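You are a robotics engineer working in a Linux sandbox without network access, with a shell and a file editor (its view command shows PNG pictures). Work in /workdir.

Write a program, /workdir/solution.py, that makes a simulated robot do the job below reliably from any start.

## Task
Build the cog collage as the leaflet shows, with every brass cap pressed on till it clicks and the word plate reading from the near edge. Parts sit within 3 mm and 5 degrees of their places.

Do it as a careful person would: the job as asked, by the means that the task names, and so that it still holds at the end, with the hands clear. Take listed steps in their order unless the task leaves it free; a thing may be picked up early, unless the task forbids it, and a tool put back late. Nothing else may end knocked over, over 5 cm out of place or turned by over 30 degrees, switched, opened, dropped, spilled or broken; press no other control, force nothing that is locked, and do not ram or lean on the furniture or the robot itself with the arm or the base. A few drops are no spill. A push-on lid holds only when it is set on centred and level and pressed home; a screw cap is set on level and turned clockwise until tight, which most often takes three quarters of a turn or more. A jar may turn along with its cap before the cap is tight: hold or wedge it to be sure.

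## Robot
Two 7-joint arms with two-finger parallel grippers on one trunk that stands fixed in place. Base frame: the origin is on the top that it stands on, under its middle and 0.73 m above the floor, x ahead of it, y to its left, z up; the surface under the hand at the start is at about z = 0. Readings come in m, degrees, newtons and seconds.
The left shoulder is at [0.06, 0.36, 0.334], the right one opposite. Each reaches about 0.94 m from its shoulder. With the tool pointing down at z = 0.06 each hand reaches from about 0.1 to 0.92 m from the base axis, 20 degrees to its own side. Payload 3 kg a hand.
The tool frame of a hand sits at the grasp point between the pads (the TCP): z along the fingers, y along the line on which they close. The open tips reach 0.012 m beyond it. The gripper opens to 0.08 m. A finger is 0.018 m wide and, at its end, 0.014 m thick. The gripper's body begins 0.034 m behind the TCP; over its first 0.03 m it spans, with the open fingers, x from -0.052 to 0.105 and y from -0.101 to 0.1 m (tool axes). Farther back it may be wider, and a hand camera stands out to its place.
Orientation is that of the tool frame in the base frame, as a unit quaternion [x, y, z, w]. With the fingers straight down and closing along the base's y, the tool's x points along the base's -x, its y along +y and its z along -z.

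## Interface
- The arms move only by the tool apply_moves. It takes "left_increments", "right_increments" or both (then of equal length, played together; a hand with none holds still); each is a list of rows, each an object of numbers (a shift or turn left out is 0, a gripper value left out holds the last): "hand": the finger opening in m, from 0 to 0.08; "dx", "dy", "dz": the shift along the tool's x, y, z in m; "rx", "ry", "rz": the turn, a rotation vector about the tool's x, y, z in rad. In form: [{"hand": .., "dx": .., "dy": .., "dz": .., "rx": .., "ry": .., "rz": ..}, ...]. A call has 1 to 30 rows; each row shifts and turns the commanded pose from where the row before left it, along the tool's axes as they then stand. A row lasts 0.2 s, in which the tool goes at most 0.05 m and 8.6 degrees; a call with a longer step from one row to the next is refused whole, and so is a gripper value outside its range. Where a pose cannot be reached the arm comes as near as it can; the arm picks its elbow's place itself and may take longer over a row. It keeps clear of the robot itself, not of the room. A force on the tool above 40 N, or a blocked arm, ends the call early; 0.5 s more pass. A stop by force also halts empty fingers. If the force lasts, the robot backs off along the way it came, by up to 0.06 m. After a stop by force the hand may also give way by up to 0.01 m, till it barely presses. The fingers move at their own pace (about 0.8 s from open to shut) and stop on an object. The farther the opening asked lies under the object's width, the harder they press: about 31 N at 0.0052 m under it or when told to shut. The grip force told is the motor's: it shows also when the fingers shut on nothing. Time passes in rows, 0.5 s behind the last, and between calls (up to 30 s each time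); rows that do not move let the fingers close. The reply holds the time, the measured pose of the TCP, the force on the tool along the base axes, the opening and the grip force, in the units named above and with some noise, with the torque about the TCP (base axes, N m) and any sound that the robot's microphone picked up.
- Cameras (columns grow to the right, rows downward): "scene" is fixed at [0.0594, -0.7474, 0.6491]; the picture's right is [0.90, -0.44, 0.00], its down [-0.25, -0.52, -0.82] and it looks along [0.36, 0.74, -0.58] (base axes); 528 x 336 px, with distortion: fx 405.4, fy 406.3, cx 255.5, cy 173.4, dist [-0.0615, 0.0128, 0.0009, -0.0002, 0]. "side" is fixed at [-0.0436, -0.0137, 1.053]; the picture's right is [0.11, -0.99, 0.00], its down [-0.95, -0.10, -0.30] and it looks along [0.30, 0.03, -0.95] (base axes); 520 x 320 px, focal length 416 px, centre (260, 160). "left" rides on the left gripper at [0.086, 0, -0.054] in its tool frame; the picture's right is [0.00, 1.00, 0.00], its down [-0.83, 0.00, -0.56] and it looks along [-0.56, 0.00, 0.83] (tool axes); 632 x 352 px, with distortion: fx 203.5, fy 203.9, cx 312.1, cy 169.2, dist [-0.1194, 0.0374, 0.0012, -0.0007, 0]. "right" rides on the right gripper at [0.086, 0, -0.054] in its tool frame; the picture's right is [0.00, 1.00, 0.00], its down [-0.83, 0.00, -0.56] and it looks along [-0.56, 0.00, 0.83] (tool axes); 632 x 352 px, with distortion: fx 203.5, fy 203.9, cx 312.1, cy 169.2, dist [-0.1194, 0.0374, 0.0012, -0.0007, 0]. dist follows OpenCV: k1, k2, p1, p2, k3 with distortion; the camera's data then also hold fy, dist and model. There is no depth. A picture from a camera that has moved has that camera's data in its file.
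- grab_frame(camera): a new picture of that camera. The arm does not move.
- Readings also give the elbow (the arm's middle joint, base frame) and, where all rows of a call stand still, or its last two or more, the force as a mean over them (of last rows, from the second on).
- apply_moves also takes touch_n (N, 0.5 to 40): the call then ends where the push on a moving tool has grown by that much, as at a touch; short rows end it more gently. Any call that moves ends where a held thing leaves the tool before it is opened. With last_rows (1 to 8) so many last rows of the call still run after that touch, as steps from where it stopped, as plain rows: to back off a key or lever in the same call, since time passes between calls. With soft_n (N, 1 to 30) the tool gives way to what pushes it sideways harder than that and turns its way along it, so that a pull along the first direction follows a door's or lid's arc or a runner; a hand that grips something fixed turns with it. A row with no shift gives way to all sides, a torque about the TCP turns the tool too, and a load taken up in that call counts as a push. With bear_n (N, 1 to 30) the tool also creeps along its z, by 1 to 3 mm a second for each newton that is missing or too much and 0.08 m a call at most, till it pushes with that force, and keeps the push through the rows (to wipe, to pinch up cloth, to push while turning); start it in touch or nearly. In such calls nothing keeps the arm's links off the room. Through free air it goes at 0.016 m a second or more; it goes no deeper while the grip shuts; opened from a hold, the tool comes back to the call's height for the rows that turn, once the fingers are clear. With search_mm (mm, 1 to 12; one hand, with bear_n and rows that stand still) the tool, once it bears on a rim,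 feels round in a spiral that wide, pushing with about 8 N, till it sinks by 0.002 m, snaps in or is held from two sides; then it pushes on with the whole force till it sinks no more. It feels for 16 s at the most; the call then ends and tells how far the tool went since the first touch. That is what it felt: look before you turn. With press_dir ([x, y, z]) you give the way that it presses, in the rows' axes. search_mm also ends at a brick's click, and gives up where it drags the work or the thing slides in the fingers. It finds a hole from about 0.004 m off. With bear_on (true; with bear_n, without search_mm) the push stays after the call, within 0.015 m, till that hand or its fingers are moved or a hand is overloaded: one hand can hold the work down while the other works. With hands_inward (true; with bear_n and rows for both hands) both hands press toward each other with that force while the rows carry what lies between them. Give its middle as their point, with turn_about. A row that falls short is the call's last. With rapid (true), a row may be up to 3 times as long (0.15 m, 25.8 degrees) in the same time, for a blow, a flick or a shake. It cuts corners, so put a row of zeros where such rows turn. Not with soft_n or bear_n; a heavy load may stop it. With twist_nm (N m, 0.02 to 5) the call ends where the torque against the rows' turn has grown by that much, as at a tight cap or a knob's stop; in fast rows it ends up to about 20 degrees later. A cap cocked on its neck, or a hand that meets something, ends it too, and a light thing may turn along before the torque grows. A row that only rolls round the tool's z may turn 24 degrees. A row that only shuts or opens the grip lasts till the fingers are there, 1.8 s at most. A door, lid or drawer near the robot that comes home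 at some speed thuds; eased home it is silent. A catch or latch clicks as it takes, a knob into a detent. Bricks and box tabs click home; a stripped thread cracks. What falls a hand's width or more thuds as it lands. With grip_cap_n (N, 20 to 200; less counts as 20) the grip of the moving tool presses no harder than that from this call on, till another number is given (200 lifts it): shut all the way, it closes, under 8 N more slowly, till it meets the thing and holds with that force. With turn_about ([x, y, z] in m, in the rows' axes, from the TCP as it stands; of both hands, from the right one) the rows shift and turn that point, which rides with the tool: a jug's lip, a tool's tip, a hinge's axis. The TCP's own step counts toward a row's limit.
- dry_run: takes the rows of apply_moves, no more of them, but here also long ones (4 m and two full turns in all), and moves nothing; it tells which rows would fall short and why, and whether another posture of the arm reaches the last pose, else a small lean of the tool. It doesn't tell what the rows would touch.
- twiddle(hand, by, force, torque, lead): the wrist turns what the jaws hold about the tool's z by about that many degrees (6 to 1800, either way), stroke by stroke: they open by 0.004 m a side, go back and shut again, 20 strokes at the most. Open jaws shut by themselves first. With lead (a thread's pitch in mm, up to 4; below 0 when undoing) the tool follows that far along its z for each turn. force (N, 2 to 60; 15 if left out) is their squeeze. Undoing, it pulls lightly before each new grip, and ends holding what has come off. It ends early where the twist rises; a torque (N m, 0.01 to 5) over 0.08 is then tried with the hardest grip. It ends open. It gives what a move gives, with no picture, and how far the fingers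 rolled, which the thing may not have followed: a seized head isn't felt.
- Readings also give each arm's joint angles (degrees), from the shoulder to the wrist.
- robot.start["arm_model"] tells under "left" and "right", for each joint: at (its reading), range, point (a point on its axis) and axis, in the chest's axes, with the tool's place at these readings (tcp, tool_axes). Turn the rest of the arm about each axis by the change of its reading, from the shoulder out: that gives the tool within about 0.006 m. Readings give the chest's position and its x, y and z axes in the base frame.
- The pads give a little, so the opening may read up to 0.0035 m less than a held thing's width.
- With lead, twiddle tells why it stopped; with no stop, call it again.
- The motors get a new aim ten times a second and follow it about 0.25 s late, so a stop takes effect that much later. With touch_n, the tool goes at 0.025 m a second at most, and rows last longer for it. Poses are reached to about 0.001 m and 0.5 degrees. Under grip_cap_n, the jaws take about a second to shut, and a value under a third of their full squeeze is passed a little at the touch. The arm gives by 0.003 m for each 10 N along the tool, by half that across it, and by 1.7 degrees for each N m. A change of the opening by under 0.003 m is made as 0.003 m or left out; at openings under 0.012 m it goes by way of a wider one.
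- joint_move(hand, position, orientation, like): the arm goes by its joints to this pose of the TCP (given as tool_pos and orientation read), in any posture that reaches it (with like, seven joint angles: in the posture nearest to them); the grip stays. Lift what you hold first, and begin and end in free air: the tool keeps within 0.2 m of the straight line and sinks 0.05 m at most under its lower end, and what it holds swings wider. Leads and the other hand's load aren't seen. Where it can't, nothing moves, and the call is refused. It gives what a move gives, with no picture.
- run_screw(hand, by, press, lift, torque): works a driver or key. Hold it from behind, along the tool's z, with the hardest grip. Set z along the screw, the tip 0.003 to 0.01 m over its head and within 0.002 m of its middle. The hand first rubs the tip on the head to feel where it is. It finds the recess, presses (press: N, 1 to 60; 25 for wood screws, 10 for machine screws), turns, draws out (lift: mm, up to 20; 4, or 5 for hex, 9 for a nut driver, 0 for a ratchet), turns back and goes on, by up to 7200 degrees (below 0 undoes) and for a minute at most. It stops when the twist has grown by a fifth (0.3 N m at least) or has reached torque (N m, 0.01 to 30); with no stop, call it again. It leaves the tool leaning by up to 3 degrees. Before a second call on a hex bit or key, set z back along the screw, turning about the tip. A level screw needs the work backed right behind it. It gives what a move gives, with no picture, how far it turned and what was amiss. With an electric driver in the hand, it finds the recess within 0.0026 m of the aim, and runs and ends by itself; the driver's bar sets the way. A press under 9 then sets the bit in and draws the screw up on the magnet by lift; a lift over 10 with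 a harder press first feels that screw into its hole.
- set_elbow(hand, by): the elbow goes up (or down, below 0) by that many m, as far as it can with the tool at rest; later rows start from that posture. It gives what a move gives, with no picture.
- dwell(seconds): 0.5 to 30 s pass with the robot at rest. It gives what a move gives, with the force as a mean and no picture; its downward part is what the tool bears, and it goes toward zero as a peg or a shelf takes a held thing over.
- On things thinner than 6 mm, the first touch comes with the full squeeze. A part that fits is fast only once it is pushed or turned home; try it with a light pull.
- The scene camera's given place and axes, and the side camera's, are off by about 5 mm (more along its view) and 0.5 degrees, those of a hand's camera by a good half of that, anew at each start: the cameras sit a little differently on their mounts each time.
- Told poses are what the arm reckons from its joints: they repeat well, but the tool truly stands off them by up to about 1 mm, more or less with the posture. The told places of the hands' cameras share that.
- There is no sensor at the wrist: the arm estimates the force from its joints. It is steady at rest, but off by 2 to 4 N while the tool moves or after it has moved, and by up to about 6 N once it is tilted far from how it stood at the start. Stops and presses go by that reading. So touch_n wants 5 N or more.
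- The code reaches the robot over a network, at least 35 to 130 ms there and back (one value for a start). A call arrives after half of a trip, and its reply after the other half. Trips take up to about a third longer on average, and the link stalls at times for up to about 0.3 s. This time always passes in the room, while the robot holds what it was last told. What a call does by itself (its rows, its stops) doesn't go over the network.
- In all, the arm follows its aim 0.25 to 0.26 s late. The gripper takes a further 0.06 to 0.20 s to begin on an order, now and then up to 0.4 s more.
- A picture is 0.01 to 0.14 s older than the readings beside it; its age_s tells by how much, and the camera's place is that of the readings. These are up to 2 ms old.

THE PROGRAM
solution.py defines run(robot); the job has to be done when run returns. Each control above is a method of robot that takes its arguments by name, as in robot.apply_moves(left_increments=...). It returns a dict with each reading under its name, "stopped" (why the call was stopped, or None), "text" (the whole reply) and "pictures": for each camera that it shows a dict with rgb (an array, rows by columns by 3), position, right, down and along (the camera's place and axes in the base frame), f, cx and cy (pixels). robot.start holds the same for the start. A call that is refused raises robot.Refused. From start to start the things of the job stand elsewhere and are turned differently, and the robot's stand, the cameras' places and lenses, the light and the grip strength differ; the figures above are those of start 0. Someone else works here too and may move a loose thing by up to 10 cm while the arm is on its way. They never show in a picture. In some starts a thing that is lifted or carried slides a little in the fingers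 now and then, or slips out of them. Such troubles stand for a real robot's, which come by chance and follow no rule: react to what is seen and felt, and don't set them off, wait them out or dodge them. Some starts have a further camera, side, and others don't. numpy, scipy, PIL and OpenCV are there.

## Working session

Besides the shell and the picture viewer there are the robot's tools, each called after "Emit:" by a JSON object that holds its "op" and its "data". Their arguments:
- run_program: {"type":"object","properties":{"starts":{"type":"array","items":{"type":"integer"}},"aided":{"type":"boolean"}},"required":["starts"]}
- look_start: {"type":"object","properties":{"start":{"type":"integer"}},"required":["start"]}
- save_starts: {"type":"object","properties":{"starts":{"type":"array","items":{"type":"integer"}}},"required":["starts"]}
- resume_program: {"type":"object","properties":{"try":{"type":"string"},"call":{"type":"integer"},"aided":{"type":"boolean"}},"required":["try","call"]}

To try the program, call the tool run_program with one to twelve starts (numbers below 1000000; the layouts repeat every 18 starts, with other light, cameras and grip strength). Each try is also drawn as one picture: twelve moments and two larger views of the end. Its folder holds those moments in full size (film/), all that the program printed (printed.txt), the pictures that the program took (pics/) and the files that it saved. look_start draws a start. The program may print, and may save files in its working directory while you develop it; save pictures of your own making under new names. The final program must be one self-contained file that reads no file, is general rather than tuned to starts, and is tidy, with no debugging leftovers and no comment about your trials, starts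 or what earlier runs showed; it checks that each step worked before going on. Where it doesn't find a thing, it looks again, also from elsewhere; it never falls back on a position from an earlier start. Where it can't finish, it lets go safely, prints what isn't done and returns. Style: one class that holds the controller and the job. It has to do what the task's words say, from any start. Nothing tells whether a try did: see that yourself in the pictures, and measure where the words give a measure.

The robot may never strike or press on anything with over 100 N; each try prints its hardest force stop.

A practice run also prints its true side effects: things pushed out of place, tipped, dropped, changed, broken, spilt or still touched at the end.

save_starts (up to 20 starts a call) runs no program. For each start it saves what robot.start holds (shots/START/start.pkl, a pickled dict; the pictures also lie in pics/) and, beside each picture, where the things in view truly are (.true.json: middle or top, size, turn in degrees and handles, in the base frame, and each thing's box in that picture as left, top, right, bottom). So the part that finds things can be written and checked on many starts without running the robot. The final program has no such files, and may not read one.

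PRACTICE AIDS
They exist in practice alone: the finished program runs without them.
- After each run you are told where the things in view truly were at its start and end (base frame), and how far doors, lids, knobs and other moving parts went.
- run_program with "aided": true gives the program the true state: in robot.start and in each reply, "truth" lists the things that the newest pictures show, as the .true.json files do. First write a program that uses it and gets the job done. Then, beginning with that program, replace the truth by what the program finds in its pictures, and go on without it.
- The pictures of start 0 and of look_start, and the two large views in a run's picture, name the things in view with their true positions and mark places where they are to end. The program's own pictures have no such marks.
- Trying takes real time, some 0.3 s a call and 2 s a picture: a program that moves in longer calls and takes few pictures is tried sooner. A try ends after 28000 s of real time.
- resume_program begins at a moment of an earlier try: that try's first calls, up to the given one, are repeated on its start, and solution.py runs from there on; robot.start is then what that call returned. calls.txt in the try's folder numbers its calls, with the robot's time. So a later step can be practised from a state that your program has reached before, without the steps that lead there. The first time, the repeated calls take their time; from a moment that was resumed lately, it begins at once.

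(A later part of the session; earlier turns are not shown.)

```bash
cd /workdir; cat src/e_see.py
```

```text
    # ---------------------------------------------------------------- the board and the mat

    def photo(self):
        """A picture by the working hand, with the gripper blanked out."""
        hand = self.hand
        picture = self.robot.grab_frame(camera=hand)["pictures"][hand]
        axes = np.stack([picture[axis] for axis in ("right", "down", "along")], 1)
        axes = Rotation.from_matrix(axes).as_matrix() @ CAMERA[:3, :3].T
        tool = pose(self.state[hand + "_tool_pos"], axes)
        view = Record(
            hand=hand, told=tool @ CAMERA, camera=tool @ CAMERA @ self.mount[hand],
            colour=np.log(picture["rgb"].astype(np.float32) + 8), bare=None, before=None,
            lens=np.float32([picture["f"], picture.get("fy", picture["f"]), picture["cx"], picture["cy"],
                             *picture.get("dist", np.zeros(5))]))
        hidden = np.zeros(view.colour.shape[:2], np.uint8)
        hidden[-50:] = 1
        for side in (1, -1):
            finger = (FINGER[FINGER[:, 2] > -30 * MM] + [0, self.opening() / 2, 0]) * [1, side, 1]
            pixels = np.int32(np.stack(project(view, carry(tool, finger)), 1))
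            cv2.fillConvexPoly(hidden, cv2.convexHull(pixels), 1)
        margin = 5 if hand in self.board else 21
        view.colour[cv2.dilate(hidden, np.ones((margin, margin))) > 0] = np.nan
        if self.mat is not None:
            self.balance(view)
        return view

    def balance(self, view):
        """Makes a view's colours relative to the mat's grey."""
        spots = grid(*[np.arange(low + 0.01, high - 0.01, 0.008) for low, high in self.mat.T])
        beside = (np.abs(spots[..., :2]) > BOARD_SIZE[:2] / 2 + 0.03).any(-1)
        colours = sample(view, carry(self.frame, spots - UP * BOARD_SIZE[2]))[beside]
        if np.isfinite(colours[:, 0]).sum() > 40 or view.hand not in self.grey:
            self.grey[view.hand] = np.nan_to_num(np.nanmedian(colours, 0), nan=np.nanmedian(view.colour))
        view.colour -= self.grey[view.hand]

    def find_board(self, views):
        """The pose of the large warm-coloured oblong, or None."""
        points = grid(np.arange(0.1, 0.65, 2 * MM), np.arange(-0.5, 0.5, 2 * MM), 0.02)
        warmth = [sample(view, points) @ [1, 0, -1] for view in views]
        warmth = blend([image - np.nanpercentile(image, 25) for image in warmth], steepness(views, points))
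        warm = cv2.morphologyEx(np.uint8(blur(warmth, 1.5) > 0.2), cv2.MORPH_OPEN, np.ones((9, 9)))
        count, labels = cv2.connectedComponents(warm)
        for label in range(1, count):
            (x, y), size, angle = cv2.minAreaRect(points[labels == label][:, :2].astype(np.float32))
            if np.allclose(sorted(size), BOARD_SIZE[:2] + 0.015, atol=0.035):
                return pose([x, y, 0.02], turn("z", wrap(angle + 90 * (size[0] > size[1]), 180)))
        return None

    def calibrate(self, views, board):
        """Finds how the camera sits on the hand, and the board's height, from the board's print."""
        step = 0.5 * MM
        xs, ys = [np.arange(4 * MM - size / 2, size / 2 - 4 * MM, step) for size in BOARD_SIZE[:2]]
        spots = grid(np.arange(20, len(ys) - 20, 18), np.arange(20, len(xs) - 20, 18))
        spots = spots[..., :2].reshape(-1, 2).astype(np.float32)
        guess = np.r_[np.zeros(6), board[2, 3]]

        def mount(values):
            return pose(values[:3], Rotation.from_rotvec(values[3:6]).as_matrix())

        def scatter(values, sights, good):
            cameras = [view.told @ mount(values) for view in views]
            hits = np.array([on_level(camera[:3, 3], carry(camera, sight), values[6])
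                             for camera, sight in zip(cameras, sights)])[..., :2]
            middle = (hits * good[..., None]).sum(0) / np.maximum(good.sum(0), 1)[:, None]
            height = np.mean([camera[2, 3] - values[6] for camera in cameras])
            return (hits - middle)[good].ravel() / height / 0.002

        for repeat in range(3):
            sheets = [sample(view, carry(board, grid(xs, ys)))[..., 1:].mean(-1) for view in views]
            sheets = [np.where(np.isfinite(sheet), blur(sheet, 1.5) - blur(sheet, 10), 0) for sheet in sheets]
            sheets = [np.uint8(np.clip(128 + 300 * sheet, 0, 255)) for sheet in sheets]
            pattern = np.uint8(np.median(sheets, 0)) if repeat else sheets[0]
            sights, good = [], []
            for view, sheet in zip(views, sheets):
                found = cv2.calcOpticalFlowPyrLK(pattern, sheet, spots, None, winSize=(25, 25), maxLevel=2)[0]
                good.append([np.corrcoef(cv2.getRectSubPix(pattern, (25, 25), a.tolist()).ravel(),
                                         cv2.getRectSubPix(sheet, (25, 25), b.tolist()).ravel())[0, 1] > 0.9
                             for a, b in zip(spots, np.clip(found, 0, spots.max(0) + 15))])
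                points = np.c_[xs[0] + found[:, 1] * step, ys[0] + found[:, 0] * step, 0 * found[:, 0]]
                sights.append(carry(np.linalg.inv(view.camera) @ board, points))
            good = np.array(good) & (np.sum(good, 0) >= 3)
            if good.sum() < 100:
                return None
            guess = least_squares(scatter, guess, loss="soft_l1", x_scale=MM, args=(sights, good)).x
            board = pose([*board[:2, 3], guess[6]], board[:3, :3])
            self.mount[self.hand] = mount(guess)
            for view in views:
                view.camera = view.told @ mount(guess)
        return board

    def find_posts(self, views, board):
        """The board's exact pose, from what stands out of its print; None if the posts are not seen."""
        step = 0.5 * MM
        xs, ys = [np.arange(-size / 2 - 0.015, size / 2 + 0.015, step) for size in BOARD_SIZE[:2]]
        points = carry(board, grid(xs, ys))
        sheets = np.array([sample(view, points) for view in views])
        for _ in range(2):
            bare = median(sheets)
            sheets = np.array([sheet - lighting(sheet - bare) for sheet in sheets])
        bare = median(sheets)
        self.bare[self.hand] = Record(colour=bare, points=points, step=step,
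                                      corner=board @ pose([xs[0], ys[0], 0], np.eye(3)))
        brass = [blur(ramp((sheet - bare) @ [0.5, 0.5, -1], 0.05, 0.4), 3.5) for sheet in sheets]
        shafts = np.array([(x, y, z) for x, y, height in POSTS.values()
                           for z in np.arange(3 * MM, height - 2 * MM, MM)])

        def moved(values):
            return board @ pose(values * [1, 1, 0], turn("z", values[..., 2]))

        def score(values, _=None):
            posts = carry(moved(values), shafts)
            return np.mean([np.nan_to_num(self.on_print(image, view, posts)).mean(-1)
                            for view, image in zip(views, brass)], 0)

        best = climb(score, [0, 0, 0], [4 * MM, 4 * MM, 1.0], 18, 400)
        return moved(best) if score(best[None])[0] > 0.25 else None

    def on_print(self, image, view, points):
        """Reads an image of the board's top where it lies behind the points."""
        bare = self.bare[view.hand]
        behind = carry(np.linalg.inv(bare.corner), on_level(view.camera[:3, 3], points, bare.corner[2, 3]))
        return read(image, behind[..., 1] / bare.step, behind[..., 0] / bare.step)

    def find_mat(self, views):
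        """The mat's limits in the board's frame: where it gives way to the warmer table."""
        limits = np.zeros((2, 2))
        for axis, (row, sign) in product((0, 1), enumerate((-1, 1))):
            outward = np.arange(BOARD_SIZE[axis] / 2 + 0.015, 0.6 if axis else 0.3, MM)
            along = np.arange(*limits[:, 0], 0.005) if axis else np.linspace(0.24, 0.38, 30) * np.resize([1, -1], 30)
            points = carry(self.frame, grid(sign * outward, along, -BOARD_SIZE[2])[..., [axis, 1 - axis, 2]])
            warmth = blend([sample(view, points) @ [1, 0, -1] for view in views], steepness(views, points))
            warmth = median(warmth.T)
            table = np.nan_to_num(np.clip(warmth - np.nanmedian(warmth[:15]), 0, 0.11) - 0.055)
            limits[row, axis] = sign * outward[np.argmin(np.cumsum(table))]
        return limits

    def ground(self, points):
        """The height of the board, the mat or the table under the points."""
        local = carry(np.linalg.inv(self.frame), points)[..., :2]
        on_mat = ((local > self.mat[0]) & (local < self.mat[1])).all(-1)
        on_board = (np.abs(local) < BOARD_SIZE[:2] / 2).all(-1)
        return np.where(on_board, self.frame[2, 3], on_mat * (self.frame[2, 3] - BOARD_SIZE[2]))

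    # ---------------------------------------------------------------- finding parts

    def appearance(self, view, points):
        """Lightness and tint of a view at the points, and whether they differ from what was there."""
        bare, colour = self.bare[view.hand], sample(view, points)
        if view.before:
            earlier = sample(view.before, on_level(view.camera[:3, 3], points, bare.corner[2, 3]))
            new = ramp(np.max(cv2.split(np.abs(colour - earlier)), 0), 0.04, 0.2)
        else:
            if view.bare is None:
                view.bare = bare.colour + lighting(sample(view, bare.points) - bare.colour)
            change = np.max(cv2.split(np.abs(colour - self.on_print(view.bare, view, points))), 0)
            new = np.nan_to_num(ramp(change, 0.08, 0.25), nan=1.0)
        red, green, blue = cv2.split(colour)
        return Record(light=(red + green + blue) / 3, tint=red - green + 1j * (blue - green), new=new)

    def spot_fallen(self, kind, views):
        """The part that is new on the board or beside it since the views' earlier twins, or None."""
        step = 2 * MM
        sheet = carry(self.frame, grid(*[np.arange(-size / 2 - 0.04, size / 2 + 0.04, step) for size in BOARD_SIZE[:2]]))
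        guesses = []
        for points in sheet + UP * np.arange(-6, 50, 4)[:, None, None, None] * MM:
            like = np.nan_to_num([likeness(kind, self.appearance(view, points)) for view in views]).mean(0)
            for yaw in np.arange(0, 180, 10) if kind is PLATE else [0]:
                match = cv2.filter2D(np.float32(like), -1, stencil(kind, yaw, step), borderType=cv2.BORDER_CONSTANT)
                place = pose(points.reshape(-1, 3)[match.argmax()], self.frame[:3, :3] @ turn("z", yaw))
                guesses.append(loose_part(kind, place, match.max(), self.hand, True))
        for _ in range(3):
            guess = max(guesses, key=lambda part: part.score)
            if guess.score < 0.12:
                break
            found = self.identify(guess, views)
            if found.score > 0.25 and np.linalg.norm((found.pose - guess.pose)[:3, 3]) < 0.025:
                return found
            for other in guesses:
                other.score *= np.linalg.norm((other.pose - guess.pose)[:2, 3]) > 0.012
        return None

    def spot_parts(self, views):
        """Rough poses of the parts that are not on their seats, largest kinds first."""
        step = 2 * MM
        xs, ys = [np.arange(low - 0.14, high + 0.14, step) for low, high in self.mat.T]
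        points = carry(self.frame, grid(xs, ys))
        points[..., 2] = self.ground(points)
        local = grid(xs, ys)[..., :2]
        free = (local[..., 0] < self.mat[1, 0] + 0.005) | (np.abs(local[..., 1]) > LEAFLET_WIDTH / 2 + 0.018)
        edge = (np.abs(local) - BOARD_SIZE[:2] / 2).max(-1)
        rim = (edge > -2 * MM) & (edge < 14 * MM)
        taken = [(POSTS[post][:2], 6 * MM) for post in POSTS]
        looks = [self.appearance(view, points + UP * 6 * MM) for view in views]
        weights = steepness(views, points)

        def in_sight(kind, view):
            """0 where a seated part of like colour covers the ground, else 1."""
            clear = np.ones(points.shape[:2], np.uint8)
            for seat in self.seats(True):
                if likeness(kind, Record(tint=seat.kind.tint or 0j, light=-(not seat.kind.tint), new=1)) > 0.2:
                    shadow = on_level(view.camera[:3, 3], carry(self.seat_pose(seat), seat.kind.solid), self.frame[2, 3] + 6 * MM)
                    shadow = (carry(np.linalg.inv(self.frame), shadow)[:, :2] - local[0, 0]) / step + 0.5
                    cv2.fillConvexPoly(clear, cv2.convexHull(np.int32(shadow[:, ::-1])), 0)
            return cv2.erode(clear, np.ones((3, 3)))

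        parts = []
        for kind in (BROWN, RED, TEAL, BLUE, GOLD, BLACK, PLATE, CAP, SHORT):
            if not self.wanted(kind):
                continue
            like = blend([likeness(kind, look) * in_sight(kind, view) for look, view in zip(looks, views)], weights)
            like = np.float32(np.nan_to_num(like) * free * ~(rim & (kind.family in ("spacer", "word plate"))))
            for middle, radius in taken:
                like[np.linalg.norm(local - middle, axis=-1) < radius] = 0
            yaws = np.arange(0, 180, 10) if kind is PLATE else [0]
            match = np.array([cv2.filter2D(like, -1, stencil(kind, yaw, step)) for yaw in yaws])
            for doubt in self.doubts:
                if doubt.kind.family == kind.family:
                    match[:, np.linalg.norm(points - doubt.pose[:3, 3], axis=-1) < 0.015 + kind.radius] *= 0.6
            for wanted in self.wanted(kind):
                which, row, column = np.unravel_index(match.argmax(), match.shape)
                if match.max() < 0.2:
                    break
                place = pose(points[row, column] + UP * kind.half, self.frame[:3, :3] @ turn("z", yaws[which]))
                parts.append(loose_part(wanted, place, match.max()))
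                match[:, np.linalg.norm(local - local[row, column], axis=-1) < 1.7 * kind.radius] = 0
                for offset in np.linspace(-0.036, 0.036, 7) if kind is PLATE else [0]:
                    middle = local[row, column] + offset * turn("z", yaws[which])[:2, 0]
                    taken.append((middle, (14 * MM if kind is PLATE else kind.radius) + 5 * MM))
        return parts

    def scorer(self, kind, views, middle):
        """A function that rates poses near middle by how well their outlines fit each view."""
        step = 0.4 * MM
        ticks = np.arange(-kind.radius - 0.02, kind.radius + 0.02, step)
        normals = circle(1000, 0, 24)[:, :2]
        shares = np.array([1, 3, 5, 7])[:, None] / 8
        end_face = np.vstack([circle(1, 0, 4), circle(5.5, 0, 8)])
        crops = []
        for view in views:
            sight = middle - view.camera[:3, 3]
            across = unit(np.cross(view.camera[:3, 1], sight))
            frame = pose(view.camera[:3, 3], np.stack([across, np.cross(unit(sight), across), unit(sight)], 1))
            look = self.appearance(view, carry(frame, grid(ticks, ticks, np.linalg.norm(sight))))
            like = likeness(kind, look)
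            if not kind.tint:
                like = np.maximum(like * (kind is PLATE), np.clip(-look.light / 0.6, -0.5, 2) * look.new)
            fine = (look.light + look.tint.real - look.tint.imag) if kind is PLATE else like
            crops.append((np.linalg.inv(frame), np.linalg.norm(sight), look.light,
                          [blur(image, sigma) + 0 * image for image, sigma in ((like, 4), (fine, 2), (fine, 1))]))

        def look_up(image, flat):
            pixels = ((flat - ticks[0]) / step).reshape(len(flat), -1, 2)
            return read(image, pixels[..., 1], pixels[..., 0]).reshape(flat.shape[:-1])

        def score(poses, progress=1.0):
            stage = min(int(progress * 3.5), 2)
            band = (3 * MM, 1.6 * MM, 0.9 * MM)[stage] + kind.fringe
            total = []
            for inverse, distance, light, likes in crops:
                local = inverse @ poses

                def flatten(points):
                    points = carry(local, points)
                    return points[..., :2] * distance / points[..., 2:]

                if kind is PLATE and stage:
                    total.append(correlation(look_up(likes[stage], flatten(FACE_POINTS)), FACE))
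                    continue
                if kind.family == "spacer" and views[0].before:
                    points, facing, hollow = kind.skin
                    shade = np.where(hollow[:, 0], -1.3, 0.25 - 0.8 * (1 - poses[:, 2, :3] @ facing.T) ** 2.5)
                    miss = np.abs(look_up(light, flatten(points)) - shade) / (0.3 - 0.3 * np.minimum(shade, 0))
                    evidence = look_up(likes[stage], flatten(points)) - ramp(miss, 0.3, 1.2)
                    weight = np.maximum(-local[:, 2, :3] @ facing.T - 0.15, 0)
                    total.append(np.nansum(evidence * weight, 1) / weight.sum(1))
                    continue
                flat = flatten(kind.outline)
                corners = np.take_along_axis(flat, (flat @ normals.T).argmax(1)[..., None], 1)
                sides = np.roll(corners, -1, 1) - corners
                outward = unit(sides[..., ::-1] * [1, -1] + 1e-9)[:, :, None]
                rim = corners[:, :, None] + sides[:, :, None] * shares
                contrast = look_up(likes[stage], rim - band * outward) - look_up(likes[stage], rim + band * outward)
                weight = np.linalg.norm(sides, axis=-1)[..., None] * np.isfinite(contrast)
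                length = np.linalg.norm(sides, axis=-1).sum(1) * len(shares)
                value = np.nansum(np.clip(contrast, -1, 1) * weight, (1, 2))
                value /= np.maximum(weight.sum((1, 2)), 0.5 * length)
                for end in (1, -1) if kind.holes and stage == 2 else ():
                    face = look_up(light, flatten(end_face + UP * end * kind.half))
                    hole = np.nan_to_num(ramp(np.median(face[:, 4:], 1) - face[:, :4].mean(1), 0.15, 0.9))
                    value += (0.3 * hole - 0.15 if end in kind.holes else -0.2 * hole) * ramp(-end * local[:, 2, 2], 0.2, 0.5)
                total.append(value)
            return np.array(total)
        return score

    def fit(self, kind, views, start):
        """The pose near start that fits the views best, preferring those in which a part rests."""
        score = self.scorer(kind, views, start[:3, 3])

        def refine(origin, spread, coarse=False):
            def moved(values):
                turned = Rotation.from_rotvec(values[:, 3:], degrees=True).as_matrix()
                return pose(origin[:3, 3] + values[:, :3] * MM, turned @ origin[:3, :3])
            best = climb(lambda values, progress: score(moved(values), progress if coarse else 1.0).mean(0),
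                         np.zeros(6), spread, 20 if coarse else 10)
            each = score(moved(best[None]))[:, 0]
            return Record(kind=kind, pose=moved(best[None])[0], each=each, score=each.mean())

        def best_of(places):
            return places[score(places).mean(0).argmax()]

        spin = 5 * (kind is PLATE)
        if kind.shape == "peg":
            middle = refine(pose(start[:3, 3], np.eye(3)), [4, 4, 4, 0, 0, 0], True).pose[:3, 3]
            leanings = [pose(middle, turn("ZY", np.arange(0, 360, 15), tilt)) for tilt in (45, 90, 135)]
            rests = [(pose(middle, turn("y", 90 + 90 * end)), kind.half, 0) for end in kind.holes]
            rests.append((best_of(leanings[1]), kind.radius, 8))
            free = [refine(best_of(places), [1, 1, 1, 12, 12, 12]) for places in leanings]
        else:
            free = [refine(start, [4, 4, 4, 6, 6, spin], True)]
            middle = free[0].pose[:3, 3]
            rests = [(pose(middle, tilting(free[0].pose[:3, 2], UP) @ free[0].pose[:3, :3]), kind.half, spin)]
        resting = []
        for (place, height, spin), level in product(rests, np.unique(self.ground(middle + circle(5, 0, 8)))):
            resting.append(refine(pose([*middle[:2], level + height], place[:3, :3]), [2, 2, 0, 0, 0, spin], True))
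        free.append(refine(max(resting, key=lambda found: found.score).pose, [0.7, 0.7, 0.7, 5, 5, 1]))
        for found in free:
            body = carry(found.pose, kind.outline)
            found.score -= 0.05 + ramp((self.ground(body).min() - body[:, 2]).max(), 3 * MM, 12 * MM)
        best = max(resting + free, key=lambda found: found.score)
        best.lead = best.score - max([0] + [found.score for found in resting + free
                                            if alignment(kind, found.pose[:3, 2], best.pose[:3, 2]) < 0.8])
        if len(kind.holes) == 2 and best.pose[2, 2] < 0:
            best.pose = best.pose @ pose([0, 0, 0], turn("y", 180))
        return best

    def identify(self, part, views):
        """Fits a part to the views, telling spacers apart and finding which way it is turned."""
        kinds = [part.kind] if part.fallen else {kind.name: kind for kind in self.wanted(part.kind)}.values()
        starts = part.pose @ pose([0, 0, 0], turn("z", [0, 180] if part.kind is PLATE else [0]))
        found, *others = sorted((self.fit(kind, views, start) for kind in kinds for start in starts),
                                key=lambda fit: -fit.score)
        if found.kind is PLATE:
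            found.lead = found.score - others[0].score
        elif found.kind.shape == "cog":
            found.pose = found.pose @ pose([0, 0, 0], turn("z", self.spin(found, views)))
        return found

    def spin(self, part, views):
        """How far a cog is turned in its pose: spokes lie on x, teeth a third of a pitch further."""
        kind = part.kind
        angles, trial = np.arange(360), np.arange(0, 360, 0.25)
        total = 0
        for count, radius, lag in ((kind.teeth, kind.radius, 120), (kind.spokes, kind.radius / 2 + 2 * MM, 0)):
            points = carry(part.pose, circle(radius / MM, kind.floor / MM, 360))[None]
            like = np.nanmean([likeness(kind, self.appearance(view, points))[0] for view in views], 0)
            wave = np.nansum((like - np.nanmean(like)) * np.exp(1j * np.radians(count * angles)))
            total += bool(count) * np.cos(np.angle(wave) - np.radians(count * trial + lag))
        return trial[np.argmax(total)]
```

```bash
cd /workdir; cat src/f_plan.py src/g_move.py src/z_dev.py
```

```text
    # ---------------------------------------------------------------- planning

    def map_terrain(self):
        """The height map of what is fixed: table, mat, board with its brackets and posts, leaflet."""
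        x, y, _ = np.moveaxis(carry(np.linalg.inv(self.frame), MAP), -1, 0)
        beyond = np.abs([x, y]) - BOARD_SIZE[:2, None, None] / 2
        brackets = ((beyond > -0.03) & (beyond < 9 * MM)).all(0) * self.frame[2, 3]
        leaflet = np.clip((x - self.mat[1, 0] - 0.008) * LEAFLET_SLOPE, 0, LEAFLET_HEIGHT)
        self.terrain = np.float32(np.max([self.ground(MAP), brackets, leaflet * (np.abs(y) < LEAFLET_WIDTH / 2)], 0))
        self.leaflet_back = self.frame[0, 3] + self.mat[1, 0] + LEAFLET_DEPTH
        for post in POSTS.values():
            self.terrain[np.hypot(x - post[0], y - post[1]) < 3 * MM] = self.frame[2, 3] + post[2]

    def relief(self, without=None):
        """Height maps of all that stands about, with a tight, a loose and a wide margin."""
        heights = self.terrain.copy()
        bodies = [(seat.kind, self.seat_pose(seat)) for seat in self.seats(True)]
        for kind, place in bodies + [(part.kind, part.pose) for part in self.loose if part is not without]:
            points = carry(place, kind.solid)
            np.maximum.at(heights, cells(points), points[:, 2])
        wide = np.maximum(cv2.dilate(heights, np.ones((31, 31))) + 0.012, 0.045)
        heights[MAP[..., 0] > self.leaflet_back] = 1.0
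        for shoulder in SHOULDER.values():
            for radius, height in ((round(PILLAR / MM), 0.15), (70, 0.5)):
                cv2.circle(heights, [int(index) for index in cells(shoulder)[::-1]], radius, height, -1)
        tight, loose = [cv2.dilate(heights, cv2.getStructuringElement(cv2.MORPH_ELLIPSE, (size, size))) for size in (4, 11)]
        return Record(tight=tight + 0.5 * MM, loose=loose + 0.5 * MM, wide=wide)

    def polar(self, places):
        """Tool poses as the flange's reach and bearing from the shoulder, height, twist, pitch and roll."""
        x, y, _ = (places[:, :3, 3] - FLANGE * places[:, :3, 2] - SHOULDER[self.hand]).T
        bearing = np.degrees(np.arctan2(y, x))
        spin, pitch, roll = Rotation.from_matrix(DOWN @ places[:, :3, :3]).as_euler("ZYX", degrees=True).T
        twist = wrap(45 * SIDE[self.hand] - spin - bearing)
        return np.stack([np.hypot(x, y), bearing, places[:, 2, 3], twist, pitch, roll], 1)

    def from_polar(self, values):
        reach, bearing, height, twist, pitch, roll = values.T
        axes = orient(twist + bearing - 45 * SIDE[self.hand], pitch, roll)
        position = SHOULDER[self.hand] + turn("z", bearing)[..., 0] * reach[:, None] + FLANGE * axes[..., 2]
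        return pose(np.c_[position[:, :2], height], axes)

    def extension(self, places):
        """How far the wrist is from the shoulder at these tool poses."""
        along = places[..., :3, 2]
        flange = places[..., :3, 3] - FLANGE * along - SHOULDER[self.hand]
        outward = unit(flange - along * (flange * along).sum(-1, keepdims=True))
        return np.linalg.norm(flange - 0.088 * outward, axis=-1)

    def eased(self, places):
        """The tool poses, moved away from a shoulder where the hand would graze it or the arm fold too tightly."""
        for _, (hand, shoulder) in product(range(3), SHOULDER.items()):
            outward = unit((places[..., :3, 3] - FLANGE * places[..., :3, 2] - shoulder) * [1, 1, 0])
            room = np.linalg.norm((carry(places, HAND_BODY[::5]) - shoulder)[..., :2], axis=-1).min(-1) - PILLAR - 0.012
            if hand == self.hand:
                room = np.minimum(room, self.extension(places) - 0.225)
            places = shifted(places, outward * np.maximum(-room, 0)[..., None])
        return places

    def near(self, goal):
        """The tool pose from which the fingers go straight to goal, keeping to their own plane."""
        return self.eased(shifted(goal, LIFT * unit(UP - goal[2, 1] * goal[:3, 1])))

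    def strain(self, places):
        """A cost for how near the arm comes to its limits at and just above each pose; infinite beyond."""
        wrist = self.extension(np.array([places, shifted(places, UP * LIFT)]))
        near, far, twist = wrist.min(0), wrist.max(0), np.abs(self.polar(places)[:, 3])
        flange = places[:, :2, 3] - FLANGE * places[:, :2, 2]
        apart = np.linalg.norm(flange - SHOULDER[OTHER[self.hand]][:2], axis=1)
        cost = 12 * ramp(near, 0.275, 0.215) ** 2 + 3 * ramp(far, 0.66, 0.715) + 2 * ramp(twist, 100, 155)
        cost += 6 * ramp(apart, 0.27, 0.19) ** 2
        return np.where((near > 0.215) & (far < 0.715) & (twist < 155) & (apart > 0.19), cost, np.inf)

    def route(self, start, goal, points, relief):
        """Tool poses that rise from start, swing round the shoulder over everything and sink to goal."""
        corners = self.polar(np.array([start, start, goal, goal]))
        if np.abs(corners[0] - corners[3])[[1, 3, 4, 5]].max() > 10:
            corners[1:3, 0] = np.maximum(corners[1:3, 0], 0.33)
        legs = [corners[:1]]
        for first, last in zip(corners, corners[1:]):
            reach, bearing, height, twist, pitch, roll = last - first
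            count = max(np.hypot(reach, height) / 0.03, abs(bearing) / 3.5, np.linalg.norm([twist + bearing, pitch, roll]) / 7.5)
            legs.append(np.linspace(first, last, int(np.ceil(count)) + 1)[1:])
        path = self.from_polar(np.vstack(legs))
        heights = path[:, 2, 3] + np.maximum([overlap(relief.wide, place, points) for place in path], 0)
        heights = np.max([heights, np.r_[heights[1:], 0], np.r_[0, heights[:-1]]], 0)
        path[:, 2, 3] = np.minimum(np.maximum.accumulate(heights), np.maximum.accumulate(heights[::-1])[::-1])
        return [*self.eased(path[[0, *range(len(path))]]), goal]

    def falls_short(self, stations, points, relief):
        """Asks the robot which of these tool poses in turn is the first that it can't get to; None if none."""
        path, share = [], 30 // len(stations)
        for start, goal in zip([self.aim[self.hand], *stations], stations):
            route = self.route(start, goal, points, relief)
            path += [route[index] for index in np.linspace(0, len(route) - 2, share - 4).round().astype(int)]
            path += [self.near(goal), *between(self.near(goal), goal, count=3)]
        try:
            answer = self.robot.dry_run(**{self.hand + "_increments": self.rows(path)})["text"]
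        except self.robot.Refused:
            return len(stations) - 1
        row = re.search(r"fall short: row (\d+)", answer)
        return row and (int(row[1]) - 1) // share

    def choose(self, options, cost, openings, relief, limit=np.inf):
        """The cheapest option, a series of tool poses, that is clear of everything and in reach; or None."""
        strain = self.strain(options.reshape(-1, 4, 4)).reshape(len(options), -1)
        cost = np.where(strain[:, 0] < limit, cost + strain.sum(1), np.inf)
        for failed in self.failed:
            cost += 10 * (np.abs(options - failed).max((2, 3)).min(1) < 0.2) * (np.abs(options - failed)[..., 3].max(2).min(1) < 0.015)
        twists = np.c_[np.full(len(options), self.polar(self.aim[self.hand][None])[0, 3]),
                       self.polar(options.reshape(-1, 4, 4))[:, 3].reshape(len(options), -1)]
        cost = np.add.outer([0, 2.5], cost + np.abs(np.diff(twists)).sum(1) / 200)
        bodies = [hand_points(opening) for opening in openings]
        allowed, known, refusals = np.ones(len(options), bool), {}, 0

        def clear(margin, station, place):
            key = margin, station, place.round(4).tobytes()
            if key not in known:
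                known[key] = overlap((relief.loose, relief.tight)[margin], place, bodies[station]) < 0
            return known[key]

        for index in np.argsort(cost, None)[:np.isfinite(cost).sum()]:
            margin, which = divmod(index, len(options))
            if allowed[which] and all(clear(margin, *station) for station in enumerate(options[which])):
                station = self.falls_short(options[which], bodies[0], relief)
                if station is None:
                    return options[which]
                change = np.abs(options[:, station] - options[which, station])
                allowed &= (change.max((1, 2)) > 0.04) | (change[:, :2, 3].max(1) > 3 * MM)
                refusals += 1
                if refusals == 40:
                    break
        return None

    def grasps(self, part, step=15):
        """Tool poses that take hold of a part, so many degrees apart, and a cost for each."""
        kind, axes = part.kind, part.pose[:3, :3]
        yaws, shifts, floor = np.arange(0, 360, step), [0], kind.floor
        if kind is PLATE:
            yaws, shifts = [0, 180], np.arange(-30, 31, 10) * MM
        elif kind.shape == "peg":
            floor, shifts = (kind.solid @ axes[2]).min(), np.array([0, -2, 2, -4.5, 4.5]) * MM
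            axes = turn("z", np.degrees(np.arctan2(axes[1, 2], axes[0, 2])))
        yaw, pitch, shift, gap = np.array(list(product(yaws, PITCHES, shifts, np.array([2, 3.5, 5.2, 7]) * MM))).T
        tool = orient(yaw, pitch)
        height = floor + gap - 5 * MM * tool[:, 2, 2] + 9 * MM * np.abs(tool[:, 2, 0])
        bite = turn("z", yaw)[..., 0] * shift[:, None] + UP * height[:, None]
        places = pose(bite - 7 * MM * tool[..., 2], tool)
        across, _, along = carry(np.linalg.inv(places), UP[None] * (floor + 8 * MM))[:, 0].T
        covered = (np.abs(across) < 9 * MM) & (along < 12 * MM) | (kind is PLATE)
        places = pose(part.pose[:3, 3], axes) @ places
        askew = np.abs(np.abs(places[:, :3, 1] @ part.pose[:3, 2]) - 0.5) < 0.4
        cost = np.abs(pitch) / 6 + np.abs(shift) / (0.03 if kind is PLATE else 0.001) + gap / 0.003
        return places[covered], (cost + 12 * askew + 12 * (gap > 6 * MM))[covered]

    def plan_fitting(self, part, seat, relief):
        """Tool poses to take a part and to leave it on its seat, or None."""
        kind = part.kind
        picks, cost = self.grasps(part)
        count = {"peg": 24, "plate": 1}.get(kind.shape) or np.gcd(kind.teeth, kind.spokes)
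        ends = self.seat_pose(seat) @ pose([0, 0, 0], turn("z", np.arange(count) * 360 / count))
        puts = ends[:, None] @ np.linalg.inv(part.pose) @ picks
        options = np.stack([np.broadcast_to(picks, puts.shape), puts], 2)
        upright = (puts[..., 2, 2] < -np.cos(np.radians(21))) & (np.abs(puts[..., 2, 1]) < 0.05)
        if not upright.any():
            return None
        cost = cost + np.degrees(np.arccos(np.clip(-puts[..., 2, 2], -1, 1))) / 10
        return self.choose(options[upright], cost[upright], (kind.width + 8 * MM, kind.width + 5 * MM), relief, 6)

    def free_spot(self, near, relief):
        """A place on the mat with room all round, well within the working hand's reach."""
        level = self.frame[2, 3] - BOARD_SIZE[2]
        room = cv2.distanceTransform(np.uint8(np.abs(relief.tight - level) < 2 * MM), cv2.DIST_L2, 5) * MM
        reach = np.linalg.norm((MAP - SHOULDER[self.hand])[..., :2], axis=-1)
        behind = np.maximum(MAP[..., 0] - self.leaflet_back + LEAFLET_DEPTH + 0.11, 0)
        worth = np.minimum(room, 0.07) - 0.3 * np.maximum(np.abs(reach - 0.4) - 0.07, 0) - 0.15 * behind
        worth -= 0.03 * np.linalg.norm(MAP - near, axis=-1)
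        return MAP.reshape(-1, 3)[worth.argmax()] + UP * level

    def plan_shifting(self, part, relief):
        """Tool poses to take a part and to set it down in the open, as nearly upright as can be; or None."""
        kind = part.kind
        picks, cost = self.grasps(part, 7.5)
        if kind.shape == "peg":  # Beside the open fingers' middle, a small part is swept to it as they close.
            aside = pose(np.outer([0, 1, -1], [0, (0.072 - kind.width) / 2, 0]), np.eye(3))
            picks, cost = (picks[:, None] @ aside).reshape(-1, 4, 4), np.add.outer(cost, [0, 12, 12]).ravel()
        cost = cost + self.strain(picks)
        usable = list(islice((index for index in np.argsort(cost)[:np.isfinite(cost).sum()] if overlap(
            relief.tight, picks[index], hand_points(opening_for(part, picks[index]))) < 0), 800))
        if not usable:
            return None
        picks, cost = picks[usable], cost[usable]
        spot = self.free_spot(part.pose[:3, 3], relief)
        yaw, pitch, fall = np.array(list(product(np.arange(0, 360, 30), PITCHES, (0.5 * MM, 3 * MM)))).T
        held = gripped(part, picks)
        ends = pose([0, 0, 0], orient(yaw, pitch))[:, None] @ held
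        lowest = (ends[..., 2, :3] @ (kind.outline if kind.holes else -UP[None] * kind.half).T).min(-1)
        ends[..., :3, 3] = spot + UP * (fall[:, None] - lowest)[..., None]
        tilt = np.degrees(np.arccos(np.clip(alignment(kind, ends[..., :3, 2], UP), -1, 1)))
        options = np.stack([np.broadcast_to(picks, ends.shape), ends @ np.linalg.inv(held)], 2)
        useful = tilt < (tilt.min() + 75 if kind.holes else 1)
        cost = cost + tilt / 2 + fall[:, None] / 0.002 + (kind is PLATE) * 4 * ends[..., :3, 0] @ self.frame[:3, 1]
        return self.choose(options[useful], cost[useful], (kind.width + 8 * MM, kind.width + 5 * MM), relief)

    def plan_pushing(self, part, relief):
        """Tool poses that push a part to where the fingers have room, and take it there; or None."""
        kind, middle = part.kind, part.pose[:3, 3]
        if part.pose[2, 2] < 0.99:
            return None
        picks, pick_cost = self.grasps(part)
        plain = (picks[:, 2, 2] < -0.99) & (pick_cost < 1.7)
        picks, pick_cost = picks[plain], pick_cost[plain]
        facing = np.degrees(np.arctan2(part.pose[1, 1], part.pose[0, 1]))
        options, cost = [], []
        for heading, way in product(facing + np.arange(0, 360, 180 if kind is PLATE else 30), np.arange(8, 65, 4) * MM):
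            ahead = turn("z", heading)[:, 0]
            if abs(overlap(relief.tight, shifted(part.pose, ahead * way), kind.solid)) > 3 * MM:
                continue
            for flip, pitch in product((0, 180), PITCHES):
                tool = orient(heading + flip, pitch)
                tips = FINGER[FINGER[:, 2] > 0] @ tool.T
                touch = middle + ahead * ((kind.solid @ part.pose[:3, :3].T @ ahead).min() - (tips @ ahead).max())
                touch[2] = middle[2] - kind.half + 2 * MM - tips[:, 2].min()
                push = pose([touch - ahead * 3 * MM, touch + ahead * way], tool)
                options += [[*push, pick] for pick in shifted(picks, ahead * way)]
                cost += list(pick_cost + abs(pitch) / 10 + way / 0.05)
        if not options:
            return None
        return self.choose(np.array(options), np.array(cost), (kind.radius, kind.radius, kind.width + 8 * MM), relief)

    # ---------------------------------------------------------------- moving

    def rows(self, path):
        """The steps from the commanded pose along a path."""
        steps = np.linalg.inv([self.aim[self.hand], *path[:-1]]) @ path
        values = np.c_[steps[:, :3, 3], Rotation.from_matrix(steps[:, :3, :3]).as_rotvec()]
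        return [dict(zip(("dx", "dy", "dz", "rx", "ry", "rz"), row)) for row in values.tolist()]

    def command(self, rows, **options):
        """Plays rows on the working hand; True if nothing stopped them."""
        self.state = self.robot.apply_moves(**{self.hand + "_increments": rows}, **options)
        self.snapped |= "snap" in self.state["text"].partition("heard:")[2]
        return not self.state["stopped"]

    def follow(self, path, stride=0.045, **options):
        """Moves the tool through the poses; True if nothing stopped it."""
        while len(path):
            fine = [step for start, goal in zip([self.aim[self.hand], *path], path)
                    for step in between(start, goal, stride, 8.4)]
            stretch, path = fine[:30], fine[30:]
            arrived = self.command(self.rows(stretch), **options)
            self.aim[self.hand] = tool = self.tool(self.hand)
            error = np.abs(tool - stretch[-1])
            if not arrived or path and (error[:3, 3].max() > 0.03 or error.max() > 0.3):
                return False
            if error[:3, 3].max() < 1.5 * MM and error.max() < 0.02:
                self.aim[self.hand] = between(tool, stretch[-1], count=2)[0]
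        return True

    def settle(self, goal, tolerance=0.7 * MM):
        """Corrects what is left of the way to goal; True if the tool is about there."""
        for _ in range(3):
            if np.abs(self.tool(self.hand) - goal)[:3, 3].max() < tolerance:
                break
            if not self.follow([goal], 0.025):
                return False
        return np.abs(self.tool(self.hand) - goal)[:3, 3].max() < 2 * tolerance + MM

    def travel(self, goal, relief=None):
        """Takes the tool over everything to goal; True if it got there."""
        points = hand_points(self.opening())
        if self.held:
            points = np.vstack([points, carry(self.held.pose, self.held.kind.solid[::7])])
        path = self.route(self.aim[self.hand], goal, points, relief or self.relief())
        return self.follow(path[:-1]) and self.settle(path[-2], 2 * MM) and self.settle(goal, 2 * MM)

    def grip(self, opening):
        self.command([{"hand": float(min(opening, 0.08))}])

    def bear(self, force, **options):
        """Presses straight down, at rest."""
        self.command([{"dz": 0.0}] * 5, bear_n=force, press_dir=(-self.tool(self.hand)[2, :3]).tolist(), **options)
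        self.aim[self.hand] = self.tool(self.hand)

    def contorted(self):
        return abs(self.state[self.hand + "_joint angles"][2]) > 55

    def park(self):
        """Takes the working hand out to its own side, clear of the work, with the elbow up."""
        hand, side = self.hand, SIDE[self.hand]
        rest = pose([0.4, 0.62 * side, 0.32], orient(35 * side))
        self.travel(rest)
        if self.contorted() and self.tool(hand)[2, 3] > 0.25:
            with suppress(self.robot.Refused):
                self.state = self.robot.joint_move(
                    hand=hand, position=rest[:3, 3].tolist(), like=[35 * side, 10, 0, 130, 0, 40, 0],
                    orientation=Rotation.from_matrix(rest[:3, :3]).as_quat().tolist())
                self.aim[hand] = self.tool(hand)

    def work_with(self, hand):
        if self.hand != hand or self.contorted():
            self.park()
        self.hand = hand


# ---- development logging (not part of the final program)
import pickle, time, traceback
np.set_printoptions(suppress=True, linewidth=250, precision=2)
LOG = open('log.txt', 'w'); DEPTH = [0]; SHOTS = []; EVENTS = []; TRUTH = [[]]; CALL = [0]
def log(*a):
    LOG.write('  ' * DEPTH[0] + ' '.join(str(x) for x in a) + '\n'); LOG.flush()
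def fmt(x):
    if isinstance(x, np.ndarray) and x.shape == (4, 4):
        if x[2, 2] < -0.3:
            e = Rotation.from_matrix(DOWN @ x[:3, :3]).as_euler('ZYX', degrees=True) * [-1, 1, 1]
            return 'T(%.1f %.1f %.1f|%.0f %.0f %.0f)' % (*x[:3, 3] * 1000, *e)
        return 'P(%.1f %.1f %.1f|yaw%.0f tilt%.0f)' % (*x[:3, 3] * 1000, np.degrees(np.arctan2(x[1, 0], x[0, 0])), np.degrees(np.arccos(np.clip(x[2, 2], -1, 1))))
    if isinstance(x, np.ndarray) and x.ndim == 3: return '[' + ' '.join(fmt(y) for y in x[:3]) + ']'
    if isinstance(x, np.ndarray): return str(x.round(3)) if x.size < 9 else ''
    if isinstance(x, Record):
        if hasattr(x, 'told'): return 'v%d' % x.n
        if hasattr(x, 'posts'): return 'seat:' + x.posts[0]
        if hasattr(x, 'pose'): return x.kind.name + fmt(x.pose) + ''.join(' %s%s' % (k[0], np.round(getattr(x, k), 2)) for k in ('score', 'lead', 'each') if hasattr(x, k))
        return getattr(x, 'name', '')
    if isinstance(x, list): return '[' + ', '.join(fmt(y) for y in x) + ']'
    if isinstance(x, float): return '%.4f' % x
    return str(x)
def true_of(kind, p, truth):
    key = {'cap': 'cap', 'spacer': 'spacer', 'word plate': 'plate'}.get(kind.family, kind.family)
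    T = [t for t in (truth or []) + sum((s['truth'] or [] for s in SHOTS[-3:][::-1] if s['call'] > CALL[0] - 14), []) * (not any(key in t['name'] for t in truth or [])) if 'centre' in t and key in t['name']]
    if not T: return ''
    t = min(T, key=lambda t: np.linalg.norm(t['centre'] - p[:3, 3]))
    per = 360 if kind is PLATE else 360 / np.gcd(kind.teeth, kind.spokes) if kind.shape == 'cog' else 1e-6
    return 'TRUE %s err%s tilt%d dyaw%.0f' % (t['name'].split()[0], ((p[:3, 3] - t['centre']) * 1000).round(1), t['tilt'], wrap(np.degrees(np.arctan2(p[1, 0], p[0, 0])) - t['yaw'], per))
class Spy:
    def __init__(s, r): s.r = r; s.start = r.start; s.Refused = r.Refused; s.n = s.t = s.stops = 0
    def grab_frame(s, **k):
        s.n += 1; s.last = s.r.grab_frame(**k); TRUTH[0] = s.last.get('truth'); CALL[0] = s.n; return s.last
    def dry_run(s, **k):
        s.n += 1; r = s.r.dry_run(**k)
        if 'every row is in reach' not in r['text']: log('DRY', r['text'][:230].replace('\n', ' '))
        return r
    def joint_move(s, **k):
        s.n += 1; r = s.r.joint_move(**k); log('#%d JOINT' % s.n, r[k['hand'] + '_joint angles'], r['stopped'] or ''); return r
    def apply_moves(s, **k):
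        if s.t > GUARD or s.stops > 2: raise RuntimeError('dev guard')
        s.n += 1; r = s.r.apply_moves(**k); h = 'left' if 'left_increments' in k else 'right'
        extra = [l for l in r['text'].split('\n') if not l.startswith(('left_', 'right_', 'time_s', 'chest', 'left joints', 'right joints', 'stopped'))]
        s.t = r['time_s']; s.stops += 'its limit' in (r['stopped'] or ''); extra = [e[:150] for e in extra if not e.startswith('stops so far')]
        T = pose(r[h + '_tool_pos'], Rotation.from_quat(r[h + '_orientation']).as_matrix())
        log('#%d' % s.n, h[0], len(k[h + '_increments']), {a: b for a, b in k.items() if 'incr' not in a and a != 'press_dir'} or '', fmt(T), 'o%.1f' % (r[h + '_opening'] * 1000), 'F', r[h + '_contact_force'], 'q3,4', r[h + '_joint angles'][2:4], 't', r['time_s'], ('touch' if 'as much as was asked' in r['stopped'] else 'sank' if 'it sank' in r['stopped'] else 'STOP ' + r['stopped'][:130]) if r['stopped'] else '', extra or '')
        return r
def traced(name):
    f = getattr(CogCollage, name)
    def g(self, *a, **k):
        t = time.time(); log('>', name, *[fmt(x) for x in a if not (name == 'handle' and isinstance(x, list))]); DEPTH[0] += 1
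        if name == 'identify': EVENTS.append((a[0].kind.name, a[0].pose.copy(), [v.n for v in a[1]]))
        if name == 'spot_fallen': EVENTS.append(('fallen', a[0].name, [v.n for v in a[1]], [v.before.n for v in a[1]]))
        if name == 'spot_parts': EVENTS.append(('spot', [s.done for st in self.steps for s in st], [v.n for v in a[0]]))
        try: r = f(self, *a, **k)
        finally: DEPTH[0] -= 1
        if name == 'spot_parts':
            for p in r: log('   ', fmt(p), true_of(p.kind, p.pose, sum((SHOTS[v.n]['truth'] or [] for v in a[0]), [])))
        else: log('<', name, fmt(r), true_of(r.kind, r.pose, TRUTH[0]) if name in ('identify', 'spot_fallen') and r else '', '%.1fs' % (time.time() - t))
        return r
    setattr(CogCollage, name, g)
for name in 'find_board find_mat calibrate find_posts spot_parts identify inspect plan_fitting plan_shifting plan_pushing take fit_on put_down push confirm find_on_board spot_fallen handle look_again'.split():
    if hasattr(CogCollage, name): traced(name)
_photo = CogCollage.photo
def photo(self, *a, **k):
    v = _photo(self, *a, **k); v.n = len(SHOTS); pic = dict(self.robot.last['pictures'][self.hand])
    pic['rgb'] = cv2.imencode('.png', pic['rgb'])[1]
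    SHOTS.append(dict(cam=self.hand, pic=pic, truth=TRUTH[0], call=self.robot.n, read={k: x for k, x in self.state.items() if k not in ('pictures', 'truth')},
                      held=self.held and (self.held.kind.name, self.held.pose.copy()), done=[s.done for st in self.steps for s in st]))
    log('photo v%d' % v.n, ('held ' + true_of(self.held.kind, self.tool(self.hand) @ self.held.pose, TRUTH[0])) if self.held else '')
    return v
CogCollage.photo = photo
def sees(self, kind, place):
    v = self.scorer(kind, [self.photo()], place[:3, 3])(place[None])[0, 0]; log('sees', kind.name, '%.2f' % v, true_of(kind, place, TRUTH[0])); return v > 0.3
CogCollage.sees = sees
_settle = CogCollage.descend
def descend(self, goal):
    if self.held and EXTRA: self.photo()
    return _settle(self, goal)
CogCollage.descend = descend
EXTRA = False; DROP = {}; GUARD = 2300
_fit_on = CogCollage.fit_on; RNG = [None]
def fit_on(self, seat, put):
    if RNG[0] is None: RNG[0] = np.random.default_rng(int(self.frame[0, 3] * 1e7) % 10000)
    rng = RNG[0]
    if DROP and not getattr(seat, 'dropped', 0) and rng.random() < DROP.get(seat.kind.family, 0):
        seat.dropped = 1
        goal = shifted(put, UP * (POSTS[seat.posts[0]][2] - seat.level + 5 * MM))
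        path = self.route(self.aim[self.hand], goal, np.vstack([hand_points(self.opening()), carry(self.held.pose, self.held.kind.solid[::7])]), self.relief())
        ok = [i for i, p in enumerate(path[:-1]) if self.ground(p[None, :3, 3])[0] > self.frame[2, 3] - MM]
        i = rng.choice(ok); path = path[:i + 1]
        path[-1] = shifted(path[-1], [*rng.normal(0, 0.004, 2), 0])
        if self.follow(path):
            log('DROP', fmt(self.tool(self.hand))); self.grip(self.opening() + 0.012); self.grip(0)
        return False
    return _fit_on(self, seat, put)
CogCollage.fit_on = fit_on
if DROP:
    _do_step = CogCollage.do_step
    def do_step(self, step):
        for seat in step: seat.kind = seat.kind
        if not _do_step(self, step): log('STEP FAILED')
        return True
    CogCollage.do_step = do_step
def run(robot):
    warnings.simplefilter('ignore'); t = time.time()
    job = CogCollage(Spy(robot))
    try: job.run()
    except Exception: log(traceback.format_exc()); print(traceback.format_exc()[-600:])
    pickle.dump(dict(shots=SHOTS, events=EVENTS, setup=(job.board, job.mount, job.bare, job.mat, job.grey, job.frame)), open('dump.pkl', 'wb'))
    print('real %.0fs cpu %.0fs sim %.0fs calls %d pics %d' % (time.time() - t, time.process_time(), job.state['time_s'], job.robot.n, len(SHOTS)))
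```

```bash
cd /workdir; for s in 19 20 21 27 33 34; do echo "== $s"; python rep2.py 018_start$s | cut -c1-170; done
```

```text
== 19

83 black: shif
122 black: FIT spot0.89(e-1,0,0 t0)
169 blue: FIT spot0.79(e-0,-1,-2 t0)
224 brown: FIT spot0.8(e0,1,0 t0)
280 short: FIT spot0.28(e-1,8,4 t0)
340 short: spotNone inspect-F LOOK
389 short: fit_on-F
428 short: fit_on-F
469 short: fit_on-F
509 short: fit_on-F
548 short: fit_on-F
588 short: fit_on-F
628 short: fit_on-F SLIP
666 short: spot0.76(e-1,0,0 t0)
685 short: FIT spotNone
746 short: FIT spotNone
807 tall: spotNone id0.36/T49(e10,-51,-1 t0) shif take-F
856 short: spotNone id0.3/T74(e17,-43,0 t0) inspect-F LOOK
915 short: spotNone id0.17/T69(e1,49,3 t0) inspect-F LOOK
974 short: spotNone id0.25/T15(e-14,-34,2 t0) inspect-F LOOK
1032 short: spotNone id0.24/T11(e-14,-34,3 t0) inspect-F LOOK
1090 short: spotNone id0.29/T90(e-65,115,-14 t0) inspect-F LOOK
1153 short: spotNone id0.43/T0(e-1,-0,0 t0) FIT spotNone
1223 teal: FIT spot0.85(e0,0,-0 t0)
1277 gold: FIT spot0.74(e-0,0,-0 t0)
1333 red: FIT spot0.88(e1,0,1 t0)
1389 cap: FIT
1431 cap: FIT
1474 cap: FIT
1521 cap: shif
1563 cap: inspect-F LOOK
1597 cap: FIT
1637 cap: shif
1682 cap: FIT
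1720 cap: FIT
1763 plate: shif-N push
1797 plate: shif
1829 plate:
1843 plate: FIT spot0.79(e-0,1,-0 t0)
40
== 20

85 blue: FIT spot0.8(e-0,-1,-2 t0)
141 brown: FIT spot0.86(e0,0,-0 t0)
196 black: FIT spot0.89(e1,-0,-0 t0)
252 tall: FIT spotNone
311 short: FIT spotNone
370 short: FIT spotNone
427 teal: shif
466 teal: FIT spot0.86(e1,-0,-0 t0)
513 gold: FIT spot0.77(e1,1,-0 t0)
569 red: FIT spot0.88(e0,1,-0 t0)
627 cap: FIT
670 cap: FIT
719 cap: FIT
768 cap: shif
815 cap: FIT
849 cap: shif
889 cap: FIT
926 cap: FIT
968 plate: shif-N push
1003 plate: shif
1035 plate: FIT spot0.82(e-0,0,-1 t0)
22
== 21

81 blue: FIT spot0.8(e1,-0,-0 t0)
135 black: FIT spot0.87(e0,0,1 t0)
190 brown: FIT spot0.84(e-0,-0,1 t0)
247 short: FIT spotNone
304 short: FIT spotNone
362 tall: FIT spot0.26(e0,-1,-1 t0)
416 teal: shif
455 teal: FIT spot0.86(e1,-1,-0 t0)
503 gold: FIT spot0.72(e0,2,1 t0)
559 red: FIT spot0.88(e0,-0,0 t0)
615 cap: FIT
659 cap: FIT
705 cap: FIT
752 cap: shif
792 cap: FIT
826 cap: FIT
868 cap: shif
912 cap: FIT
946 plate: shif-N push
980 plate: shif
1012 plate: FIT spot0.85(e0,1,0 t0)
22
== 27

82 black: shif
122 black: FIT spot0.83(e0,0,-1 t0)
168 blue: FIT spot0.79(e-0,-0,-3 t0)
224 brown: inspect-F LOOK
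274 brown: FIT spot0.81(e0,0,-1 t0)
321 short: FIT spotNone
380 tall: FIT spot0.28(e1,-2,-3 t0)
436 short: FIT spotNone
495 gold: FIT spot0.75(e-1,1,-0 t0)
550 teal: shif
590 teal: FIT spot0.86(e0,0,-1 t0)
636 red: FIT spot0.88(e0,0,-0 t0)
691 cap: FIT
739 cap: FIT
789 cap: FIT
835 cap: shif take-F
870 capT(271.2 424.8 6.7|-88 -56 10) s0.96: shif
907 cap: shif
940 cap: FIT
976 cap: shif
1017 cap: FIT
1052 cap: FIT
1097 plate: shif-N push
1132 plate: shif
1164 plate: FIT spot0.57(e-0,3,-1 t0)
26
== 33

81 black: FIT spot0.82(e-0,-1,-0 t0)
134 blue: take-F
161 blue: inspect-F LOOK
203 brown: FIT spot0.84(e0,-0,-0 t0)
260 blue: FIT spot0.79(e0,-2,-2 t0)
315 short: FIT spot0.32(e-1,10,3 t0)
369 short: spot0.27(e-3,9,3 t0) shif
403 short: FIT spotNone
454 short: FIT spotNone
511 tall: shif
553 tall: FIT spotNone
606 teal: shif
645 teal: FIT spot0.86(e1,-1,-1 t0)
693 gold: FIT spot0.76(e0,-0,0 t0)
749 red: SLIP fit_on-F
787 red: spotNone inspect-F LOOK
832 red: FIT spot0.88(e1,-0,0 t0)
880 cap: FIT
923 cap: FIT
967 cap: FIT
1013 cap: shif take-F
1047 cap: shif
1084 cap: FIT
1119 cap: shif
1159 cap: FIT
1196 cap: FIT
1237 plate: shif-N push
1271 plate: FIT spot0.83(e-0,0,-0 t0)
29
== 34

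83 blue: FIT spot0.8(e-0,-2,-2 t0)
139 black: FIT spot0.91(e0,-0,0 t0)
195 brown: FIT spot0.83(e0,-0,0 t0)
250 short: FIT spotNone
308 tall: FIT spotNone
366 short: FIT spotNone
424 gold: FIT spot0.74(e-1,1,1 t0)
479 teal: FIT spot0.84(e0,-2,-1 t0)
533 red: FIT spot0.87(e0,-1,-0 t0)
587 cap: shif
626 cap: shif
660 cap: FIT
696 cap: FIT
742 cap: FIT
788 cap: FIT
830 cap: shif
870 cap: FIT
905 cap: shif
944 cap: FIT
979 plate: shif-N push
1014 plate: shif
1046 plate: FIT spot0.79(e-0,-0,-0 t0)
23
```

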